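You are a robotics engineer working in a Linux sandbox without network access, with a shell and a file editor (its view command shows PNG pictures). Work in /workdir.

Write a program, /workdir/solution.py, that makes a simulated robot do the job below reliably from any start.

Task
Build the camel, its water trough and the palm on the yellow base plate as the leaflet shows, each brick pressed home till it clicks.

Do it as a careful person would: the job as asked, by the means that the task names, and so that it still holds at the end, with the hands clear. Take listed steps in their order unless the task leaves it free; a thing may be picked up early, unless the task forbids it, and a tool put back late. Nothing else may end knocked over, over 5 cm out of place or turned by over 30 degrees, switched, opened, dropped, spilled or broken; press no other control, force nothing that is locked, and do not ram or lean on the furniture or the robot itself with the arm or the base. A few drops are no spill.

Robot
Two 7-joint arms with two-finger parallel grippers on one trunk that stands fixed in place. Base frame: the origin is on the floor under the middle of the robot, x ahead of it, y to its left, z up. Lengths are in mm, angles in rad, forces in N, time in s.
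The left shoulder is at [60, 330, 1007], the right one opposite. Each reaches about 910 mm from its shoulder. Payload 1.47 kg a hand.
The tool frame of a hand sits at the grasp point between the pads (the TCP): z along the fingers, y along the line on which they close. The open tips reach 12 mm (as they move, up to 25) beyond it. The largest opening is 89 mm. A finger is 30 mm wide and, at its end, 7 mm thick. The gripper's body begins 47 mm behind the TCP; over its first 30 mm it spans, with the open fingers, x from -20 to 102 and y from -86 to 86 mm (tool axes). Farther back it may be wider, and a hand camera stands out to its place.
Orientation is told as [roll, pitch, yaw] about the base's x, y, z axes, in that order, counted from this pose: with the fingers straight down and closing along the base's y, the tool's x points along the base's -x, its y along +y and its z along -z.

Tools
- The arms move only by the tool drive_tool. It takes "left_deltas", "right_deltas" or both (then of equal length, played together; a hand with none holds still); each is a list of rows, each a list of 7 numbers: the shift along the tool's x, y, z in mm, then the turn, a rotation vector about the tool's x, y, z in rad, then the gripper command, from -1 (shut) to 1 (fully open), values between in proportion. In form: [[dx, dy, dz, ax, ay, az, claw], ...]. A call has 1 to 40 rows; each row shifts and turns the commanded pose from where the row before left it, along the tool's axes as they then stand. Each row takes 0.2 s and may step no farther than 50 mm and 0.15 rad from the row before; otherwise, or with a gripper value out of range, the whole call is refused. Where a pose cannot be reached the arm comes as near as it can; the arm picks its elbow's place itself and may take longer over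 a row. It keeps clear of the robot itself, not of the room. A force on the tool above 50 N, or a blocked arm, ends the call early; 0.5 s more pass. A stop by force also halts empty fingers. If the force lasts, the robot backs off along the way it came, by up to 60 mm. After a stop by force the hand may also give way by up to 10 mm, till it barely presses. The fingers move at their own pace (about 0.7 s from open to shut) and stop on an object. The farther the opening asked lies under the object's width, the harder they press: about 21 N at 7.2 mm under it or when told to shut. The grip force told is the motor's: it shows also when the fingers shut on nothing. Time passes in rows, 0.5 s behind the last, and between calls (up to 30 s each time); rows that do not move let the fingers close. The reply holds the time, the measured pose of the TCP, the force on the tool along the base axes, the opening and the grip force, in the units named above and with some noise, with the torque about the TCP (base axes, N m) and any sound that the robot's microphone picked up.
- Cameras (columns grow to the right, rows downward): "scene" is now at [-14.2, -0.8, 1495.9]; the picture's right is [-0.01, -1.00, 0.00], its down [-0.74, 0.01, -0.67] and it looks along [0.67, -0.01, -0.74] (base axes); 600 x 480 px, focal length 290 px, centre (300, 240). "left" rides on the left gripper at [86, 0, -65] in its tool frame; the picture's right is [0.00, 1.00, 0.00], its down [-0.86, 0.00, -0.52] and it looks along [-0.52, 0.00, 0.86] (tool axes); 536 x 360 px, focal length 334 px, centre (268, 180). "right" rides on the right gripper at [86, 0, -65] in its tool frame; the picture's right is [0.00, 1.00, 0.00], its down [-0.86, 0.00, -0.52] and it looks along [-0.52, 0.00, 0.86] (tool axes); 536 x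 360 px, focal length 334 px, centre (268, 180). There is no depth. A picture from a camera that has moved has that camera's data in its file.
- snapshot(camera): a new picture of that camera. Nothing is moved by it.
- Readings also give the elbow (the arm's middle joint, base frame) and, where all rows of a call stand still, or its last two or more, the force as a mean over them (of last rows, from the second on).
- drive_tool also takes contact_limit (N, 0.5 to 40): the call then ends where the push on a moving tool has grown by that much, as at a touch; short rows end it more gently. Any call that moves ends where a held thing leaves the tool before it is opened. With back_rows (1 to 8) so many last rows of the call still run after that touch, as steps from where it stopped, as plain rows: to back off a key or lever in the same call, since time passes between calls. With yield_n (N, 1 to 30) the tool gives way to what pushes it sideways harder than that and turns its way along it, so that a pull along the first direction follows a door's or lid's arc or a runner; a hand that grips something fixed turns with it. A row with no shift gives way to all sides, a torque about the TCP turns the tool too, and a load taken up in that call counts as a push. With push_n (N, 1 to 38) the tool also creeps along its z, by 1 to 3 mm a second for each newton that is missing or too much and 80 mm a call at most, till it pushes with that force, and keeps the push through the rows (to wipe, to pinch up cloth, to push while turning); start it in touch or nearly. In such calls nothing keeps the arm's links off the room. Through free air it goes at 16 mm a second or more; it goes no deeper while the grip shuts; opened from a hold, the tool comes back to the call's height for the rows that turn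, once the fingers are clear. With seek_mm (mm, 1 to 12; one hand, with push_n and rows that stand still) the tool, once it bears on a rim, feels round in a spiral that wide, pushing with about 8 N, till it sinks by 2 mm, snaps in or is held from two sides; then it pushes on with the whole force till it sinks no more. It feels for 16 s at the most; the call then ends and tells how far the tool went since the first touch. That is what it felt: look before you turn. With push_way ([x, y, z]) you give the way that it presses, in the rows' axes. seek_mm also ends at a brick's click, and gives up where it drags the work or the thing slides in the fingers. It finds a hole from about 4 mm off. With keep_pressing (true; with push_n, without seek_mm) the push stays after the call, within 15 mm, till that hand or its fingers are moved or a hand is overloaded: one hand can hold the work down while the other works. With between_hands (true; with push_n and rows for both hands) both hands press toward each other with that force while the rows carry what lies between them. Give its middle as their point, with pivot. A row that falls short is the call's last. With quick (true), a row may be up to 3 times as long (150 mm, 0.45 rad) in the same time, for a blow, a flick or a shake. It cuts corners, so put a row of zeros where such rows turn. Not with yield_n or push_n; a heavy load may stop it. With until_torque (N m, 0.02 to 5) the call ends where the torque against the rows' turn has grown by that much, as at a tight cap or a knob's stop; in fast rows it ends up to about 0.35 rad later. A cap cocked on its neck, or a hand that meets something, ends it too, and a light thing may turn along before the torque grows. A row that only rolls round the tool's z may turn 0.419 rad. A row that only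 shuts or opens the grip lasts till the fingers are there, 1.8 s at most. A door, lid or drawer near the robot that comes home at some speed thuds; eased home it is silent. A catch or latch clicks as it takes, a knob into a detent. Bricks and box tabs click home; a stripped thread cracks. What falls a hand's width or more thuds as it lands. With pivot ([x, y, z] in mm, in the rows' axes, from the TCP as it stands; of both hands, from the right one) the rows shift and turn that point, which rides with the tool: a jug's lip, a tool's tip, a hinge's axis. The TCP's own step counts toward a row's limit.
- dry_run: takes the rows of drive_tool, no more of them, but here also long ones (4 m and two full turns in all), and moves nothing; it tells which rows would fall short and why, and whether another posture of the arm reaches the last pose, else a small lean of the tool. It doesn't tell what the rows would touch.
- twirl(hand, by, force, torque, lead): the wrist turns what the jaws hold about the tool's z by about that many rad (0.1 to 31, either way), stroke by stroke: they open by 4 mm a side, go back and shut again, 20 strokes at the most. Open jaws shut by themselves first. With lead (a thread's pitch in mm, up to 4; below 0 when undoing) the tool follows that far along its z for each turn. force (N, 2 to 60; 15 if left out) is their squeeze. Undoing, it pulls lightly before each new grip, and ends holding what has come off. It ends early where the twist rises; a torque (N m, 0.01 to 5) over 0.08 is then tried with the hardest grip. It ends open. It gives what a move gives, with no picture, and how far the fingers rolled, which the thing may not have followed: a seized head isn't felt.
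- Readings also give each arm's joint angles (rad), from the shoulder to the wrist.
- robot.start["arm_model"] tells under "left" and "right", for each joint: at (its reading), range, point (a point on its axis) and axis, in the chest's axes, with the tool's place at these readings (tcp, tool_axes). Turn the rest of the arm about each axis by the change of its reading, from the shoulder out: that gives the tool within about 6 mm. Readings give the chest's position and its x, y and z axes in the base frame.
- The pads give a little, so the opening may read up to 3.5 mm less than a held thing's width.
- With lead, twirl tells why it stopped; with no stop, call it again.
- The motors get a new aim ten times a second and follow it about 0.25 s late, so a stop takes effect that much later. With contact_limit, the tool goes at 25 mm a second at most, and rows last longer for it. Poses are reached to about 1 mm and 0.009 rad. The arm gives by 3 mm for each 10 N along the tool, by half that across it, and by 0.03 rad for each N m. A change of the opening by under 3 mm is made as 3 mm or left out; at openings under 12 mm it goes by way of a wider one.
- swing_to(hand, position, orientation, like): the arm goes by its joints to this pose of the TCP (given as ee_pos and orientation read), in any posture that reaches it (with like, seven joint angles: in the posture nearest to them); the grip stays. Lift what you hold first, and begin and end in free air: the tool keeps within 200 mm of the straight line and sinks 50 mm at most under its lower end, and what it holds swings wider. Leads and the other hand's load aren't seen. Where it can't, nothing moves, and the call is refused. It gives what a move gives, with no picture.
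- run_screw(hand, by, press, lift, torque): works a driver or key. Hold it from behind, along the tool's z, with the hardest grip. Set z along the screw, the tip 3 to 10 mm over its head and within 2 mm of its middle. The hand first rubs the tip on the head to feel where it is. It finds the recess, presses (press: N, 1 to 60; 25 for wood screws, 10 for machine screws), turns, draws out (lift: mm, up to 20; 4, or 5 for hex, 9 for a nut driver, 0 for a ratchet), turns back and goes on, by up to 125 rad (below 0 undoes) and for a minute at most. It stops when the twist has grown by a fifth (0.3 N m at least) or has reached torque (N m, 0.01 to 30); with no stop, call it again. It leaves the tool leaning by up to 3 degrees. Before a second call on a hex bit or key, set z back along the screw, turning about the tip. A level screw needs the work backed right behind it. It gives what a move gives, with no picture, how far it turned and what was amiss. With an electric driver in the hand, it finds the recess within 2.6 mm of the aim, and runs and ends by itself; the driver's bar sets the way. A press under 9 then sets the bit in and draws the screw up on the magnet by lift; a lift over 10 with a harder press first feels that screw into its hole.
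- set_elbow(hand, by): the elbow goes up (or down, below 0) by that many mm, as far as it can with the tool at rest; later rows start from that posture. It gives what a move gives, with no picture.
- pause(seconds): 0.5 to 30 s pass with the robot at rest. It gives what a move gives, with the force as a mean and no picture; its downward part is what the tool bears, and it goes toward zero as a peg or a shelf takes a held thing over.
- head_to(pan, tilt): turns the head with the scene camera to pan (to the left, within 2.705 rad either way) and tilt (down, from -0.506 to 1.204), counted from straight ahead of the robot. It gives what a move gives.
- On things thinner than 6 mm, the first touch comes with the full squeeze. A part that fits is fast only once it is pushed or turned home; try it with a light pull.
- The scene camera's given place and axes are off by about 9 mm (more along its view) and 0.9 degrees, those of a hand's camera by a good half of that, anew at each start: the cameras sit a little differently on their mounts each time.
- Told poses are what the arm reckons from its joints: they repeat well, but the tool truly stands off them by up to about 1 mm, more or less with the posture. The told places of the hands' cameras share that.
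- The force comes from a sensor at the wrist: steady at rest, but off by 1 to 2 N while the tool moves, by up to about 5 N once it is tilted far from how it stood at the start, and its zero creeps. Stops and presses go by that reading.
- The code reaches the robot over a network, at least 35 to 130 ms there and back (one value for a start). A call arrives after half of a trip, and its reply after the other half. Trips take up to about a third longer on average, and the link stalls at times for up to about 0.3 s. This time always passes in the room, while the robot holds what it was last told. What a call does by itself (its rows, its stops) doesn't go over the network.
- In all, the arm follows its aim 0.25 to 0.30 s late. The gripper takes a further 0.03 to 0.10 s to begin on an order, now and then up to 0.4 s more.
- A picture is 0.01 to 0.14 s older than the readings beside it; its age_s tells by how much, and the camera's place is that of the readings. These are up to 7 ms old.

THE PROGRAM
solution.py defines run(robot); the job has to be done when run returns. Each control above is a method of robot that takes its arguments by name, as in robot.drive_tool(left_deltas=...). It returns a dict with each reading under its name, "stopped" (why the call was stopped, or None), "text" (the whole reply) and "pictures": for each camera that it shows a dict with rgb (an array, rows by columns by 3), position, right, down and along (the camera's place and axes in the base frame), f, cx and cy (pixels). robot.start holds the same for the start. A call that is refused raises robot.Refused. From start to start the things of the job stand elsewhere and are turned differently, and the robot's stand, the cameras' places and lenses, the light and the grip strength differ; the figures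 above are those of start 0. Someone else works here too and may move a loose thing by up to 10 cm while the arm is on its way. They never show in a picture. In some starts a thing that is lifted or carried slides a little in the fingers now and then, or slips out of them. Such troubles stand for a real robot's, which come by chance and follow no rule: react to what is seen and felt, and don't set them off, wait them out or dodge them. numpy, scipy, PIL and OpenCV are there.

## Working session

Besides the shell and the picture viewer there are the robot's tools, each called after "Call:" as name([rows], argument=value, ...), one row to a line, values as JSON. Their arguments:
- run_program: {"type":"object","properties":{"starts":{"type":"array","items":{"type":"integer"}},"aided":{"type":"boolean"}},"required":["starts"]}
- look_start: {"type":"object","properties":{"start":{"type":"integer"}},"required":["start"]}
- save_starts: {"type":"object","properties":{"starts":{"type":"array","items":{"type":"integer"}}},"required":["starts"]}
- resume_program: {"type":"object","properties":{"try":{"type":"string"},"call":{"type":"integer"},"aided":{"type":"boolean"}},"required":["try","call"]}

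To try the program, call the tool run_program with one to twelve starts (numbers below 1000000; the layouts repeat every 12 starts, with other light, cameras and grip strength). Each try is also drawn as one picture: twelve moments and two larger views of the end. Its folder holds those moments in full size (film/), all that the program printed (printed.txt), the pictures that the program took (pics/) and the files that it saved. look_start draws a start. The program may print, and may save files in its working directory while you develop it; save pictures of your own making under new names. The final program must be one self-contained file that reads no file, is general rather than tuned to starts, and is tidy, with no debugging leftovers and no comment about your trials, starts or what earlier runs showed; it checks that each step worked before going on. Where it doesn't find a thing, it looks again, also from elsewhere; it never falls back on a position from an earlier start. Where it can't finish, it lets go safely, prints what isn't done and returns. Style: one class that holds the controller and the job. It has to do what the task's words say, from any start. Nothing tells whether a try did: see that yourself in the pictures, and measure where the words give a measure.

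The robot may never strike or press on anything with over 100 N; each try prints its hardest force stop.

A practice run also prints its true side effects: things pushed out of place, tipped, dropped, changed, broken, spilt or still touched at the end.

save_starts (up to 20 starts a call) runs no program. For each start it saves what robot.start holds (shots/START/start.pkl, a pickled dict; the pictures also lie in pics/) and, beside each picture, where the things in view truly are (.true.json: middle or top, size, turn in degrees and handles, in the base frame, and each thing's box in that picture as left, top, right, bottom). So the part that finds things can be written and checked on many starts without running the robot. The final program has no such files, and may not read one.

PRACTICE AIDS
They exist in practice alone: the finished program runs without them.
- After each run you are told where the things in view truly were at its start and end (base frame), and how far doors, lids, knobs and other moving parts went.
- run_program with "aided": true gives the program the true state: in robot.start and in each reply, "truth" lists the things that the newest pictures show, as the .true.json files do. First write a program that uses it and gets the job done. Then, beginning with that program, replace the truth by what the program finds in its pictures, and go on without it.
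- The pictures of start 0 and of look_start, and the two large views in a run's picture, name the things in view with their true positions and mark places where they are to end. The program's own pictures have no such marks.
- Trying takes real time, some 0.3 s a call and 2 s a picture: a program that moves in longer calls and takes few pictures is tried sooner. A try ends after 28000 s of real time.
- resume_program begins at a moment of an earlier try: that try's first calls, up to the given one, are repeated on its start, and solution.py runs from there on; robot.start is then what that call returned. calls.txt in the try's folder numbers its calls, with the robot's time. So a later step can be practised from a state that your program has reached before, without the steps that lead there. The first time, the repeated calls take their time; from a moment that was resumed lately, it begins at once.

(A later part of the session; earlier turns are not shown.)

View /workdir/tmp/m.png

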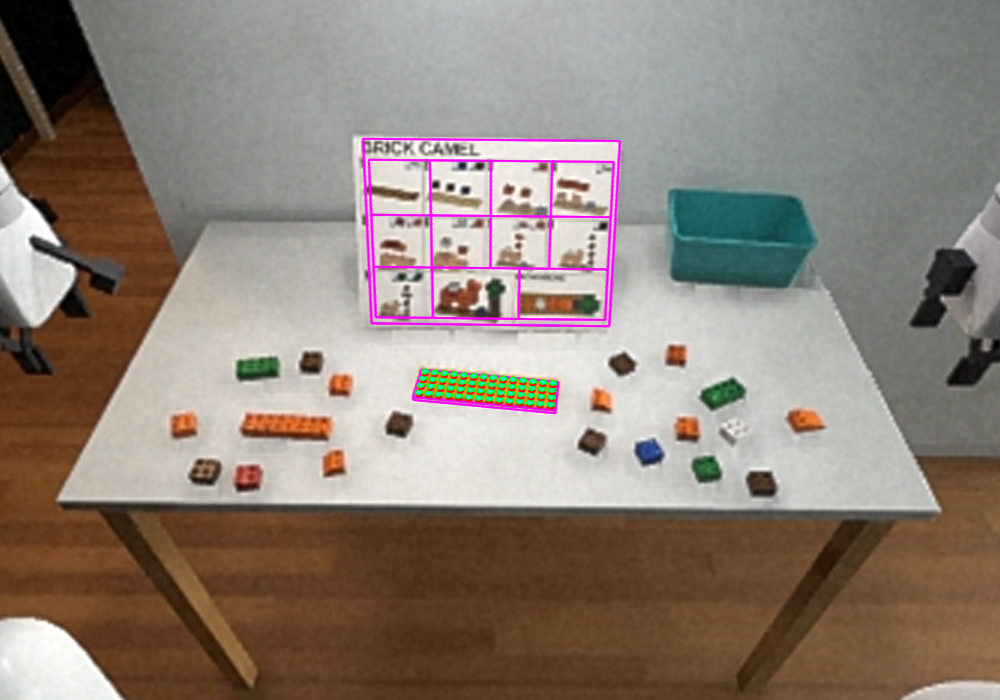

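```bash
cd /workdir && awk '$1>=60 && $1<=260' runs/025_start55/log.txt | grep -v "REL" | grep -v "spot_model" | cut -c1-250 | sed 's/ J \[.*//' | head -150
```

```text
  62  127.0  LOOK left [682.9 504.0 1012.3 179.71 0.11 89.99]
  62  127.0  table 20 new ['<green 2x4 [806.53 427.79 740.16 0.0 0.0 95.53]>', '<brown 2x2 [689.47 441.87 740.16 0.0 0.0 80.14]>'] gone [] 0.4s
  62  127.0 < survey (<view> <view> <view>)
  62  127.0 == ADVANCE step 1 brown 2x2 brick cpu 14
  62  127.0 > hunt <orange 2x2 [-80.0 0.0 25.6 0.0 0.0 0.0]>
  62  127.0  > find_model left
  65  136.4   LOOK left [637.3 12.8 1022.4 -179.89 -0.11 179.89]
  65  136.4  < find_model <view>
  65  136.4  > survey left (-90 0 45 -45 90)
  68  141.7   LOOK left [683.2 138.1 1020.8 -179.71 -14.73 -90.1]
  71  145.0   LOOK left [683.2 215.6 1012.2 -179.6 0.23 -89.59]
  71  145.0   table 20 new ['<orange 2x2 [689.7 442.04 740.16 0.0 0.0 80.61]>'] gone [] 1.1s
  74  149.1   LOOK left [682.9 365.1 1012.4 -179.71 0.23 -89.82]
  74  149.1  < survey (<view> <view> <view>)
  74  149.1 > choose_site
  74  149.1 < choose_site [602.84 14.87 740.16 0.0 0.0 -90.16]
  74  149.1 > shift <blue 2x2 [600.42 -91.74 740.16 0.0 0.0 80.67]>
  74  149.1  > pick right <blue 2x2 [600.42 -91.74 740.16 0.0 0.0 80.67]> [0.0 0.0 28.91 180.0 0.0 -90.0] [-0.0 -0.0 28.91 180.0 0.0 -90.0]
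  78  157.2   LOOK right [600.7 -92.4 813.8 180.0 -0.11 -9.49]
  83  165.1  < pick True
  83  165.1  > put_down
  86  168.3   LOOK right [713.2 -216.3 813.6 -179.89 -0.4 -9.2]
  86  168.3   hold True [-0.61 -0.23 28.53] change [-0.03 -0.24 0.2 -0.02 -0.1 -0.07] q 0.78
  88  174.2   . r 8 [714.0, -215.9, 768.8] F [0.0, 0.2, 0.6] M [-0.04, -0.01, 0.0] w 31.6 g 26.4  stopped in row 8 (right hand): the force on the tool changed by as much as was asked; the  
  88  174.2   > let_go right
  90  176.9   < let_go <blue 2x2 [713.58 -215.54 740.26 -0.19 -0.09 80.87]>
  90  176.9 < shift True
  90  176.9 == ADVANCE step 1 brown 2x2 brick cpu 21
  90  176.9 > choose_site
  90  176.9 < choose_site [602.84 14.87 740.16 0.0 0.0 -90.16]
  90  176.9 > bring_plate
  93  182.1  LOOK right [713.1 -25.9 806.3 -179.89 -0.11 -88.27]
  93  182.1  model True [711.37 13.55 740.15 -0.03 0.01 -87.89] q 0.85
 101  196.3  LOOK right [601.2 -25.6 806.9 -179.83 -0.17 -90.39]
 101  196.3  model True [601.42 14.92 739.97 -0.05 0.0 -90.61] q 0.83
 101  196.3 == ADVANCE step 1 brown 2x2 brick cpu 24
 101  196.3 > pick right <brown 2x2 [587.5 -147.33 740.16 0.0 0.0 12.67]> [0.0 0.0 33.0 180.0 0.0 -90.0] [0.0 -0.0 33.0 180.0 0.0 -90.0]
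 104  200.1  LOOK right [586.3 -147.4 818.5 -179.83 -0.23 -77.21]
 109  206.8 < pick True
 109  206.8 > line_up right way(right <brown 2x2 [587.78 -147.09 740.16 0.0 0.0 12.44]> grip[0.0 0.0 33.0 180.0 0.0 -90.0] cost 0)
 110  208.4  . r 7 [594.1, -36.2, 813.5] F [-0.7, 0.4, -0.1] M [-0.06, -0.1, 0.01] w 0.0 g 21.6  stopped in row 3 (right hand): the held thing left the tool; the commanded pose is now the 
 110  208.4 > let_down
 112  210.8  > hunt <brown 2x2 [587.78 -147.09 740.16 0.0 0.0 12.44]> ([593.89 -35.53 780.16])
 112  210.8   > find_model right
 115  219.4    LOOK right [527.7 14.4 1019.9 179.89 0.23 -179.77]
 115  219.4   < find_model <view>
 115  219.4   > seek <brown 2x2 [587.78 -147.09 740.16 0.0 0.0 12.44]> [593.89 -35.53 780.16]
 118  228.7    LOOK right [593.9 -71.4 938.7 -179.89 0.11 -89.87]
 118  228.7    model True [601.29 14.98 740.33 -0.02 -0.01 -90.61] q 0.71
 118  228.7    table 20 new ['<white 2x2 [584.6 -128.37 740.16 0.0 0.0 12.81]>'] gone [] 0.4s
 121  234.2    LOOK right [629.9 -35.1 938.9 179.83 0.0 -0.02]
 121  234.2    model True [601.32 14.74 740.26 -0.0 0.03 -90.64] q 0.77
 121  234.2    table 20 new ['<brown 2x2 [584.88 -128.65 740.16 0.0 0.0 13.92]>'] gone [] 0.3s
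 121  234.2   < seek True
 121  234.2 == ADVANCE step 1 brown 2x2 brick cpu 27
 121  234.2 > shift <brown 2x2 [584.88 -128.65 740.16 0.0 0.0 13.92]>
 121  234.2  > pick right <brown 2x2 [584.88 -128.65 740.16 0.0 0.0 13.92]> [0.0 0.0 28.91 180.0 0.0 -90.0] [-0.0 -0.0 28.91 180.0 0.0 -90.0]
 124  239.8   LOOK right [585.8 -128.7 814.0 179.89 0.0 -75.89]
 129  246.3  < pick True
 129  246.3  > put_down
 132  248.8   LOOK right [577.9 -169.0 813.4 179.89 0.0 -76.41]
 132  248.8   hold True [ 0.1   0.9  28.64] change [-0.2 0.98 0.2 0.16 -0.06 -0.08] q 0.74
 134  253.7   . r 8 [579.3, -169.5, 768.4] F [-0.2, 0.2, 0.4] M [-0.04, -0.02, 0.01] w 31.6 g 26.3  stopped in row 8 (right hand): the force on the tool changed by as much as was asked; the  
 134  253.7   > let_go right
 136  256.2   < let_go <brown 2x2 [578.39 -169.82 739.77 0.06 -0.04 13.67]>
 136  256.2 < shift True
 136  256.2 == ADVANCE step 1 brown 2x2 brick cpu 28
 136  256.2 > pick right <brown 2x2 [578.39 -169.82 740.16 0.0 0.0 13.67]> [0.0 0.0 33.0 180.0 0.0 -90.0] [0.0 -0.0 33.0 180.0 0.0 -90.0]
 139  258.8  LOOK right [578.1 -169.1 817.9 179.89 0.0 -76.41]
 144  265.9 < pick True
 144  265.9 > line_up right way(right <brown 2x2 [578.55 -170.77 740.16 0.0 0.0 13.8]> grip[0.0 0.0 33.0 180.0 0.0 -90.0] cost 0)
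 147  269.9  LOOK right [603.1 91.6 808.7 -179.77 0.0 -90.79]
 147  269.9  hold True [-0.34  0.94 33.33] change [-0.43 0.98 0.19 0.07 0.18 0.01] q 0.66
 147  269.9  model True [601.64 15.01 740.12 -0.03 -0.02 -90.6] q 0.82
 150  273.6  LOOK right [604.3 92.7 797.8 -179.77 0.0 -90.79]
 150  273.6  hold True [-0.29  0.97 33.48] change [0.07 0.03 0.15 0.01 -0.03 -0.01] q 0.73
 150  273.6  model True [601.68 14.88 740.12 -0.02 -0.01 -90.6] q 0.85
 150  273.6 < line_up True
 150  273.6 > press right [603.55 94.93 779.56 179.9 0.13 -90.6]
 161  283.7 < press True sunk 3.4 level 0.0
 161  283.7 > let_go right
 163  286.2 < let_go <brown 2x2 [602.84 95.27 746.13 -0.03 0.09 -0.8]>
 163  286.2 > standing_proud right <brown 2x2 [602.84 95.27 746.13 -0.03 0.09 -0.8]> [-80.0 0.0 6.4 0.0 0.0 90.0]
 165  287.3  LOOK right [605.4 94.8 823.9 179.83 0.11 -90.79]
 165  287.3  model True [601.79 14.83 740.24 -0.04 -0.03 -90.52] q 0.69
 165  287.3 < standing_proud 0.58
 165  287.3 == ADVANCE step 2 brown 2x2 brick cpu 31
 165  287.3 > pick left <brown 2x2 [603.46 183.54 740.16 0.0 0.0 33.81]> [0.0 0.0 33.0 180.0 0.0 -90.0] [0.0 -0.0 33.0 180.0 0.0 -90.0]
 169  295.8  LOOK left [604.0 183.3 818.8 -179.83 0.11 -55.9]
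 174  303.3  . l 3 [603.9, 184.1, 818.4] F [-0.2, 0.5, 0.3] M [-0.06, -0.02, -0.02] w 0.0 g 19.7  stopped in row 3 (left hand): the held thing left the tool; the commanded pose is now the  
 174  303.3 > let_down
 176  305.9  > hunt <brown 2x2 [603.84 183.57 740.16 0.0 0.0 33.41]> ([604.25 183.88 785.16])
 176  305.9   > find_model left
 179  311.1    LOOK left [528.3 15.1 1021.4 -179.83 0.0 -179.83]
 179  311.1   < find_model <view>
 179  311.1   > seek <brown 2x2 [603.84 183.57 740.16 0.0 0.0 33.41]> [604.25 183.88 785.16]
 182  316.0    LOOK left [604.3 147.9 939.6 179.77 -0.23 -89.99]
 182  316.0    model True [601.86 14.94 740.67 -0.04 -0.0 -90.6] q 0.70
 182  316.0    table 19 new ['<brown 2x2 [611.68 175.13 740.16 0.0 0.0 33.95]>'] gone [] 0.5s
 182  316.0   < seek True
 182  316.0 == ADVANCE step 2 brown 2x2 brick cpu 33
 182  316.0 > pick left <brown 2x2 [611.68 175.13 740.16 0.0 0.0 33.95]> [0.0 0.0 33.0 180.0 0.0 -90.0] [0.0 -0.0 33.0 180.0 0.0 -90.0]
 185  320.2  LOOK left [611.7 175.1 818.8 179.89 -0.23 -56.13]
 190  327.3 < pick True
 190  327.3 > line_up left way(left <brown 2x2 [611.99 175.7 740.16 0.0 0.0 34.18]> grip[0.0 0.0 33.0 180.0 0.0 -90.0] cost 1)
 193  330.4  LOOK left [601.8 28.3 815.6 179.83 0.0 -90.68]
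 193  330.4  hold True [-0.47  0.38 35.27] change [-0.27 0.33 2.43 -0.08 -0.44 0.09] q 0.65
 193  330.4  model True [601.91 14.93 740.35 -0.05 0.0 -90.86] q 0.81
 196  333.4  LOOK left [602.5 28.6 800.5 179.83 -0.4 -90.68]
 196  333.4  hold True [-0.23  0.53 35.16] change [0.17 0.12 -0.11 -0.04 0.12 0.03] q 0.67
 196  333.4  model True [601.92 15.07 740.44 -0.04 -0.04 -90.88] q 0.81
 196  333.4 < line_up True
 196  333.4 > press left [602.64 31.48 781.56 -179.91 -0.35 -90.76]
 198  335.8 > let_down
 200  338.0  . l 6 [602.7, 31.1, 793.3] F [0.0, 0.2, -0.5] M [-0.02, 0.01, 0.0] w 25.4 g 25.4  stopped in row 2 (left hand): the force on the tool changed by as much as was asked; the c 
 202  340.7  > hunt <brown 2x2 [611.99 175.7 740.16 0.0 0.0 34.18]> ([602.24  30.82 759.34])
 202  340.7   > find_model left
 205  345.1    LOOK left [527.2 15.8 1021.5 180.0 0.11 179.89]
 205  345.1   < find_model <view>
 205  345.1   > seek <brown 2x2 [611.99 175.7 740.16 0.0 0.0 34.18]> [602.24  30.82 759.34]
 208  350.0    LOOK left [600.9 -4.3 940.5 -179.6 0.11 -90.1]
 208  350.0    model True [601.43 15.73 740.36 -0.02 0.01 -90.82] q 0.64
 211  355.2    LOOK left [637.8 31.0 939.5 179.89 0.11 0.09]
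 211  355.2    model True [601.27 15.95 740.13 -0.0 0.03 -90.84] q 0.68
 214  359.2    LOOK left [627.8 56.2 939.3 179.89 0.29 45.01]
 214  359.2    model True [601.61 16.06 740.04 0.01 0.05 -90.82] q 0.69
 214  359.2    > fit_stray (<view> <view> <view>) <brown 2x2 [611.99 175.7 740.16 0.0 0.0 34.18]> [602.24  30.82 759.34]
 214  359.2    < fit_stray True
 214  359.2   < seek True
 214  359.2 == ADVANCE step 2 brown 2x2 brick cpu 50
 214  359.2 > shift <brown 2x2 [601.35 32.26 746.65 2.11 -0.49 89.37] FALLEN>
 214  359.2  > pick left <brown 2x2 [601.35 32.26 746.65 2.11 -0.49 89.37] FALLEN> [0.0 1.04 37.84 -180.0 -2.11 -90.0] [-0.35 -0.0 37.86 -177.89 0.0 -90.0]
 217  376.4   LOOK left [601.9 31.1 830.3 -179.6 0.4 -0.61]
 222  383.3  < pick True
 222  383.3  > put_down
 225  386.4   LOOK left [709.3 100.0 823.5 180.0 -1.89 -0.49]
 225  386.4   hold True [-0.46 -0.28 38.22] change [-1.05 -0.37 -0.13 -0.14 0.87 0.09] q 0.69
 225  386.4   table 17 new [] gone ['<orange 2x2 [693.28 191.23 740.16 0.0 0.0 24.62]>'] 3.2s
 226  391.9   . l 3 [711.4, 99.4, 800.8] F [-0.3, 0.7, 0.7] M [-0.06, -0.01, 0.0] w 31.6 g 25.9  stopped in row 3 (left hand): the force on the tool changed by as much as was asked; the c 
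 227  393.1   . l 14 [711.3, 99.5, 800.8] F [-0.4, 0.4, 0.7] M [-0.03, -0.02, 0.01] w 31.6 g 25.7  stopped in row 3 (left hand): the force on the tool changed by as much as was asked; the c 
 231  397.0   LOOK left [712.0 99.3 823.1 180.0 -1.32 -0.49]
 231  397.0   hold True [-0.63 -0.23 38.15] change [-0.32 0.02 -0.07 -0.04 0.22 0.05] q 0.68
 231  397.0   table 17 new [] gone [] 3.9s
 232  403.0   . l 3 [712.9, 99.6, 800.7] F [0.2, -0.1, -0.3] M [0.01, 0.05, 0.0] w 31.6 g 25.9  stopped in row 3 (left hand): the force on the tool changed by as much as was asked; the c 
 233  404.2   . l 14 [713.1, 99.6, 800.7] F [0.4, 0.3, 0.0] M [-0.06, 0.04, 0.0] w 31.6 g 26.0  stopped in row 3 (left hand): the force on the tool changed by as much as was asked; the c 
 237  408.3   LOOK left [711.9 99.4 822.8 180.0 -0.97 -0.49]
 237  408.3   hold True [-0.48 -0.35 38.06] change [0.19 -0.13 -0.09 -0.03 -0.05 0.03] q 0.68
 237  408.3   table 17 new [] gone [] 3.8s
 238  414.3   . l 3 [712.7, 99.6, 800.6] F [0.0, 0.1, 0.2] M [0.02, 0.01, 0.0] w 31.6 g 25.9  stopped in row 3 (left hand): the force on the tool changed by as much as was asked; the c 
 239  415.5   . l 14 [712.9, 99.3, 800.6] F [0.0, 0.3, 0.3] M [-0.03, -0.03, 0.0] w 31.6 g 25.6  stopped in row 3 (left hand): the force on the tool changed by as much as was asked; the c 
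```

View /workdir/runs/025_start55/film.png

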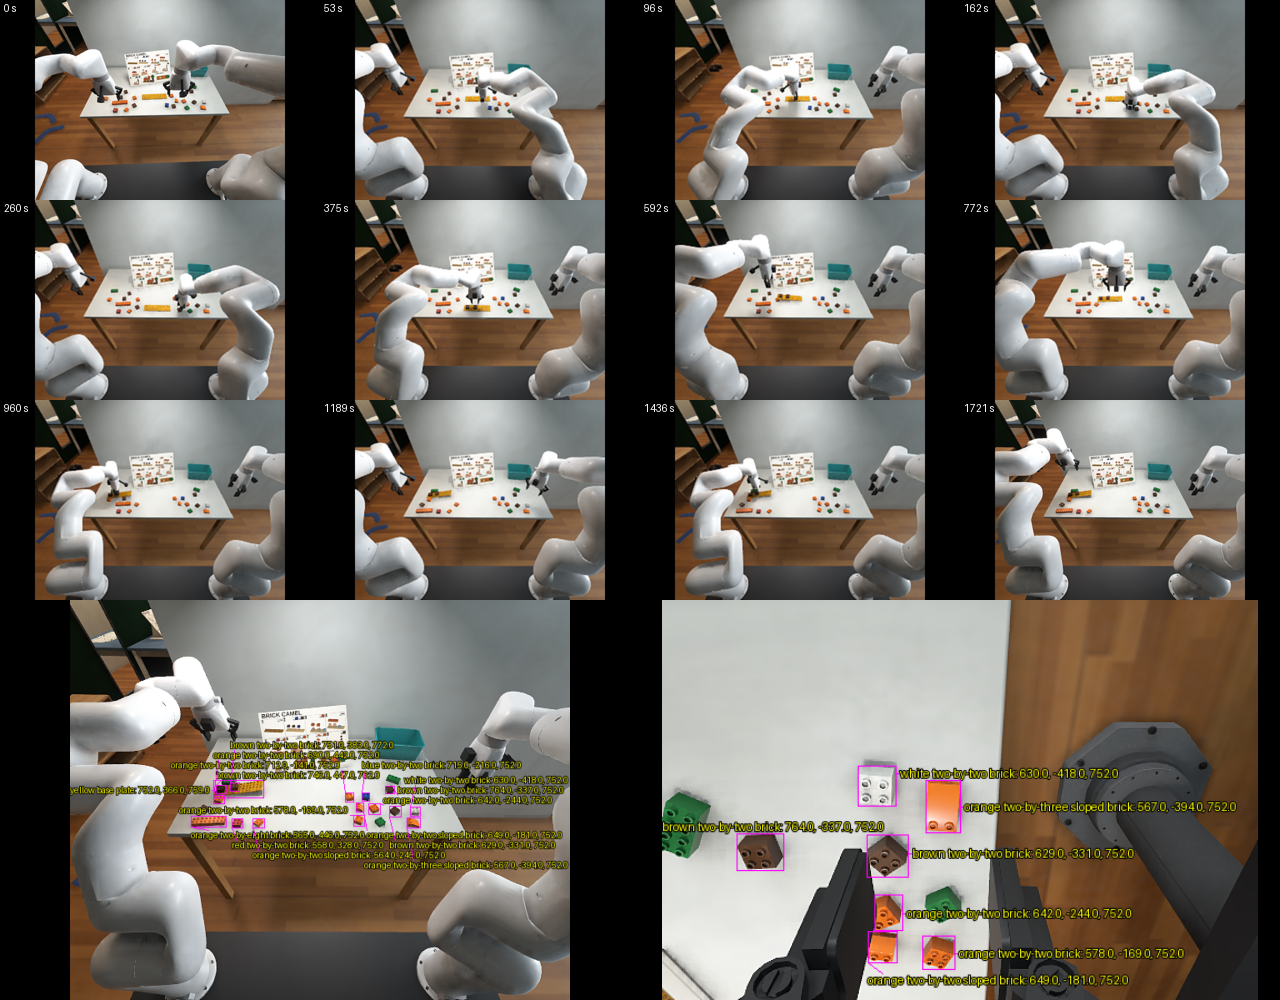

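```bash
cd /workdir && awk '$1>=196 && $1<=204' runs/025_start55/log.txt | cut -c1-250 | sed 's/ J \[.*//'; python dbg.py 025_start55 "[196,208,217,225]" 2 1.4 raw; echo; awk '$1>=255' runs/025_start55/log.txt | grep -E "ADVANCE|> (shift|pick|hunt|let_down|bring)|HEARD|click|pop" | cut -c1-170 | head -40
```

```text
 196  333.4  LOOK left [602.5 28.6 800.5 179.83 -0.4 -90.68]
 196  333.4  hold True [-0.23  0.53 35.16] change [0.17 0.12 -0.11 -0.04 0.12 0.03] q 0.67
 196  333.4  model True [601.92 15.07 740.44 -0.04 -0.04 -90.88] q 0.81
 196  333.4 < line_up True
 196  333.4 > press left [602.64 31.48 781.56 -179.91 -0.35 -90.76]
 197  334.9  . l 1 REL[0.15 -0.48 -12.34 -0.14 0.16 -0.08] F [0.3, 0.1, 1.5] M [-0.03, 0.02, 0.0] w 30.8 g 4.4   
 198  335.8  . l 1 REL[0.66 -0.19 -12.93 -0.14 0.16 -0.08] F [-1.7, 0.8, 7.1] M [-0.01, 0.1, -0.02] w 25.4 g 25.7   
 198  335.8 > let_down
 200  338.0  . l 6 [602.7, 31.1, 793.3] F [0.0, 0.2, -0.5] M [-0.02, 0.01, 0.0] w 25.4 g 25.4  stopped in row 2 (left hand): the force on the tool changed by as much as was asked; the c 
 202  340.7  > hunt <brown 2x2 [611.99 175.7 740.16 0.0 0.0 34.18]> ([602.24  30.82 759.34])
 202  340.7   > find_model left

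 262  462.8 == ADVANCE step 2 brown 2x2 brick cpu 72
 262  462.8 > hunt <orange 2x2 [-80.0 0.0 25.6 0.0 0.0 0.0]>
 313  571.2 > hunt <brown 2x2 [96.0 0.0 6.4 0.0 0.0 0.0]>
 331  609.5 > pick left <brown 2x2 [713.63 85.74 740.16 0.0 0.0 90.1]> [0.0 0.0 33.0 180.0 0.0 180.0] [0.0 -0.0 33.0 180.0 0.0 180.0]
 334  616.9  > hunt <brown 2x2 [713.63 85.74 740.16 0.0 0.0 90.1]> ([713.63  85.74 740.16])
 346  641.2 == ADVANCE step 2 brown 2x2 brick cpu 130
 346  641.2 > hunt <orange 2x2 [-80.0 0.0 25.6 0.0 0.0 0.0]>
 390  732.2 > shift <orange 2x2 [696.93 135.47 747.17 -1.81 7.77 -90.55] FALLEN>
 390  732.2  > pick left <orange 2x2 [696.93 135.47 747.17 -1.81 7.77 -90.55] FALLEN> [-2.82 0.0 30.3 180.0 -7.77 0.0] [-1.3 -0.0 30.41 -180.0 -7.77 0.0]
 399  767.3 == ADVANCE step 2 brown 2x2 brick cpu 177
 399  767.3 > hunt <orange 2x2 [-80.0 0.0 25.6 0.0 0.0 0.0]>
 411  790.1 > hunt <brown 2x2 [96.0 0.0 6.4 0.0 0.0 0.0]>
 443  845.3 > shift <brown 2x2 [707.58 98.51 747.82 -0.65 5.63 92.54] FALLEN>
 443  845.3  > pick left <brown 2x2 [707.58 98.51 747.82 -0.65 5.63 92.54] FALLEN> [-2.84 0.0 38.44 180.0 -5.63 0.0] [-0.94 -0.0 38.54 -180.0 -5.63 0.0]
 451  860.1 > let_down
 453  862.5  > hunt <brown 2x2 [707.58 98.51 747.82 -0.65 5.63 92.54] FALLEN> ([706.81  98.65 793.91])
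 465  887.3 == ADVANCE step 2 brown 2x2 brick cpu 210
 465  887.3 > shift <brown 2x2 [706.14 100.77 748.0 -5.57 -0.36 3.19] FALLEN>
 465  887.3  > pick left <brown 2x2 [706.14 100.77 748.0 -5.57 -0.36 3.19] FALLEN> [0.0 -2.81 38.44 180.0 5.57 -90.0] [0.93 -0.0 38.53 174.43 0.0 -90.0]
 497  962.2   > let_down
 501  968.9    > hunt <brown 2x2 [706.14 100.77 748.0 -5.57 -0.36 3.19] FALLEN> ([743.25 383.64 805.47])
 516 1001.1 == ADVANCE step 2 brown 2x2 brick cpu 234
 516 1001.1 > shift <brown 2x2 [743.16 382.92 759.77 -1.63 -1.17 -177.98] FALLEN>
 516 1001.1 > shift <brown 2x2 [771.31 280.21 740.16 0.0 0.0 21.01]>
 516 1001.1 > shift <orange 2x8 [640.19 308.58 740.16 0.0 0.0 94.37]>
 516 1001.1  > pick left <orange 2x8 [640.19 308.58 740.16 0.0 0.0 94.37]> [0.0 0.0 28.91 180.0 0.0 0.0] [0.0 -0.0 28.91 -180.0 0.0 0.0]
 531 1028.0 == ADVANCE step 2 brown 2x2 brick cpu 239
 531 1028.0 > shift <brown 2x2 [743.16 382.92 759.77 -1.63 -1.17 -177.98] FALLEN>
 531 1028.0 > shift <brown 2x2 [771.31 280.21 740.16 0.0 0.0 21.01]>
 531 1028.0 > shift <brown 2x2 [701.74 312.73 740.16 0.0 0.0 4.15]>
 531 1028.0  > pick left <brown 2x2 [701.74 312.73 740.16 0.0 0.0 4.15]> [-4.6 0.0 29.63 180.0 10.0 0.0] [9.67 -0.0 28.38 -180.0 10.0 0.0]
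 552 1069.7   > hunt <brown 2x2 [624.95 490.11 744.75 -0.24 -15.26 151.18]> ([624.16 490.26 747.87])
 631 1296.8 == ADVANCE step 2 brown 2x2 brick cpu 414
 631 1296.8 > shift <brown 2x2 [749.11 383.24 758.76 0.82 -2.25 -174.21] FALLEN>
 631 1296.8 > shift <orange 2x2 [689.08 442.67 740.16 0.0 0.0 80.55]>
 631 1296.8 > shift <orange 2x2 [634.16 194.21 740.16 0.0 0.0 64.25]>
 631 1296.8  > pick right <orange 2x2 [634.16 194.21 740.16 0.0 0.0 64.25]> [1.05 0.0 31.03 180.0 -20.0 0.0] [-11.6 -0.0 28.8 180.0 -20.0 -0.0]
 647 1358.6 == ADVANCE step 2 brown 2x2 brick cpu 481
 647 1358.6 > shift <brown 2x2 [749.11 383.24 758.76 0.82 -2.25 -174.21] FALLEN>
 647 1358.6 > shift <orange 2x2 [689.08 442.67 740.16 0.0 0.0 80.55]>
```

View /workdir/tmp/m.png

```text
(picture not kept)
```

```bash
cd /workdir && grep -n "ADVANCE" runs/025_start56/log.txt | tail -12 | cut -c1-100; grep -n "sloped" runs/025_start56/log.txt | cut -c1-200 | head -40
```

```text
420: 424  654.9 == ADVANCE step 9 orange 2x2 sloped brick cpu 99
455: 459  728.2 == ADVANCE step 9 orange 2x2 sloped brick cpu 110
478: 482  769.5 == ADVANCE step 9 orange 2x2 sloped brick cpu 118
548: 554  920.9 == ADVANCE step 9 orange 2x2 sloped brick cpu 158
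564: 570  955.0 == ADVANCE step 9 orange 2x2 sloped brick cpu 166
585: 593  999.0 == ADVANCE step 9 orange 2x2 sloped brick cpu 174
608: 616 1054.0 == ADVANCE step 9 orange 2x2 sloped brick cpu 182
630: 639 1093.8 == ADVANCE step 9 orange 2x2 sloped brick cpu 189
700: 711 1247.1 == ADVANCE step 9 orange 2x2 sloped brick cpu 230
719: 733 1292.5 == ADVANCE step 9 orange 2x2 sloped brick cpu 238
762: 780 1386.0 == ADVANCE step 9 orange 2x2 sloped brick cpu 257
782: 795 1418.2 == ADVANCE step 9 orange 2x2 sloped brick cpu 267
12:  20   37.6  table 4 new ['<orange 2x2 [783.33 134.74 740.0 0.0 0.0 18.39]>', '<brown 2x2 [610.97 93.36 740.0 0.0 0.0 6.54]>', '<brown 2x2 [738.35 249.18 740.0 0.0 0.0 56.86]>', '<orange 2x2 sloped
15:  25   54.8  table 4 new ['<orange 2x2 [783.32 134.74 740.66 0.0 0.0 18.41]>', '<brown 2x2 [610.98 93.38 740.66 0.0 0.0 6.46]>', '<brown 2x2 [738.35 249.18 740.66 0.0 0.0 56.83]>', '<orange 2x2 slo
18:  28   60.5  table 9 new ['<orange 2x2 sloped [831.88 -192.48 740.66 0.0 0.0 -91.59]>', '<blue 2x2 [562.04 -203.87 740.66 0.0 0.0 19.13]>', '<brown 2x2 [560.13 -129.71 740.66 0.0 0.0 67.99]>', '<or
22:  34   68.7  table 15 new ['<brown 2x2 [706.37 -321.26 740.66 0.0 0.0 64.06]>', '<orange 2x3 sloped [549.87 -442.95 740.66 0.0 0.0 -82.65]>'] gone [] 0.5s
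269: 277  385.5 == ADVANCE step 7 orange 2x2 sloped brick cpu 39
270: 277  385.5 > pick left <orange 2x2 sloped [569.98 216.38 740.66 0.0 0.0 82.65]> [-2.0 -0.0 29.0 180.0 0.0 180.0] [-2.0 -0.0 29.0 180.0 0.0 180.0]
273: 285  396.4 > line_up left way(left <orange 2x2 sloped [570.03 216.6 740.66 0.0 0.0 82.65]> grip[-2.0 -0.0 29.0 180.0 0.0 180.0] cost 0)
292: 301  412.8 < let_go <orange 2x2 sloped [602.45 111.01 804.69 0.06 0.18 90.07]>
293: 301  412.8 > standing_proud left <orange 2x2 sloped [602.45 111.01 804.69 0.06 0.18 90.07]> [-80.0 0.0 64.0 0.0 0.0 180.0]
328: 332  446.3 == ADVANCE step 9 orange 2x2 sloped brick cpu 44
329: 332  446.3 > shift <orange 2x2 sloped [831.92 -191.77 740.66 0.0 0.0 -91.48]>
330: 332  446.3  > pick right <orange 2x2 sloped [831.92 -191.77 740.66 0.0 0.0 -91.48]> [-0.0 1.05 29.73 180.0 -20.0 90.0] [-11.16 -0.0 27.58 160.0 0.0 90.0]
332: 336  455.4   table 12 new ['<orange 2x2 sloped [887.65 -241.92 740.66 0.0 0.0 -116.05]>'] gone ['<orange 2x2 sloped [831.92 -191.77 740.66 0.0 0.0 -91.48]>'] 2.3s
335: 336  455.4 == ADVANCE step 9 orange 2x2 sloped brick cpu 46
336: 336  455.4 > shift <orange 2x2 sloped [887.65 -241.92 740.66 0.0 0.0 -116.05]>
338: 336  455.4 > hunt <orange 2x2 sloped [-16.0 0.0 64.0 0.0 0.0 0.0]>
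351: 353  494.3   table 12 new ['<orange 2x2 sloped [888.43 -241.74 740.66 0.0 0.0 -116.31]>'] gone [] 0.7s
357: 359  501.9 == ADVANCE step 9 orange 2x2 sloped brick cpu 55
358: 359  501.9 > shift <orange 2x2 sloped [887.4 -241.28 740.66 0.0 0.0 -116.22]>
360: 359  501.9 > hunt <orange 2x2 sloped [-16.0 0.0 64.0 0.0 0.0 0.0]>
377: 383  554.7  > seek <orange 2x2 sloped [-16.0 0.0 64.0 0.0 0.0 0.0]> [632.65 151.62 752.66]
384: 393  575.7   > fit_stray (<view> <view> <view>) <orange 2x2 sloped [-16.0 0.0 64.0 0.0 0.0 0.0]> [632.65 151.62 752.66]
387: 393  575.7  > seek <orange 2x2 sloped [-16.0 0.0 64.0 0.0 0.0 0.0]> [758.56 444.56 752.66]
394: 402  593.2   > fit_stray (<view> <view> <view>) <orange 2x2 sloped [-16.0 0.0 64.0 0.0 0.0 0.0]> [758.56 444.56 752.66]
397: 402  593.2 == ADVANCE step 9 orange 2x2 sloped brick cpu 91
398: 402  593.2 > shift <orange 2x2 sloped [848.31 280.99 754.87 -102.25 -1.28 95.57] FALLEN>
400: 402  593.2 > shift <orange 2x2 sloped [848.31 280.99 754.87 -102.25 -1.28 95.57] FALLEN>
402: 402  593.2 > hunt <orange 2x2 sloped [-16.0 0.0 64.0 0.0 0.0 0.0]>
416: 418  647.8   table 12 new ['<orange 2x2 sloped [889.05 -241.2 740.66 0.0 0.0 -116.58]>'] gone [] 0.5s
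420: 424  654.9 == ADVANCE step 9 orange 2x2 sloped brick cpu 99
433: 437  681.5 > shift <orange 2x2 sloped [889.05 -241.2 740.66 0.0 0.0 -116.58]>
435: 437  681.5 > hunt <orange 2x2 sloped [-16.0 0.0 64.0 0.0 0.0 0.0]>
452: 456  724.6   table 12 new ['<orange 2x2 sloped [888.39 -240.93 740.66 0.0 0.0 -116.11]>'] gone [] 0.6s
455: 459  728.2 == ADVANCE step 9 orange 2x2 sloped brick cpu 110
456: 459  728.2 > shift <orange 2x2 sloped [888.39 -240.93 740.66 0.0 0.0 -116.11]>
458: 459  728.2 > hunt <orange 2x2 sloped [-16.0 0.0 64.0 0.0 0.0 0.0]>
472: 476  762.5   table 12 new ['<orange 2x2 sloped [888.33 -241.66 740.66 0.0 0.0 -116.12]>'] gone [] 0.6s
478: 482  769.5 == ADVANCE step 9 orange 2x2 sloped brick cpu 118
479: 482  769.5 > shift <orange 2x2 sloped [887.23 -241.72 740.66 0.0 0.0 -116.22]>
481: 482  769.5 > hunt <orange 2x2 sloped [-16.0 0.0 64.0 0.0 0.0 0.0]>
```

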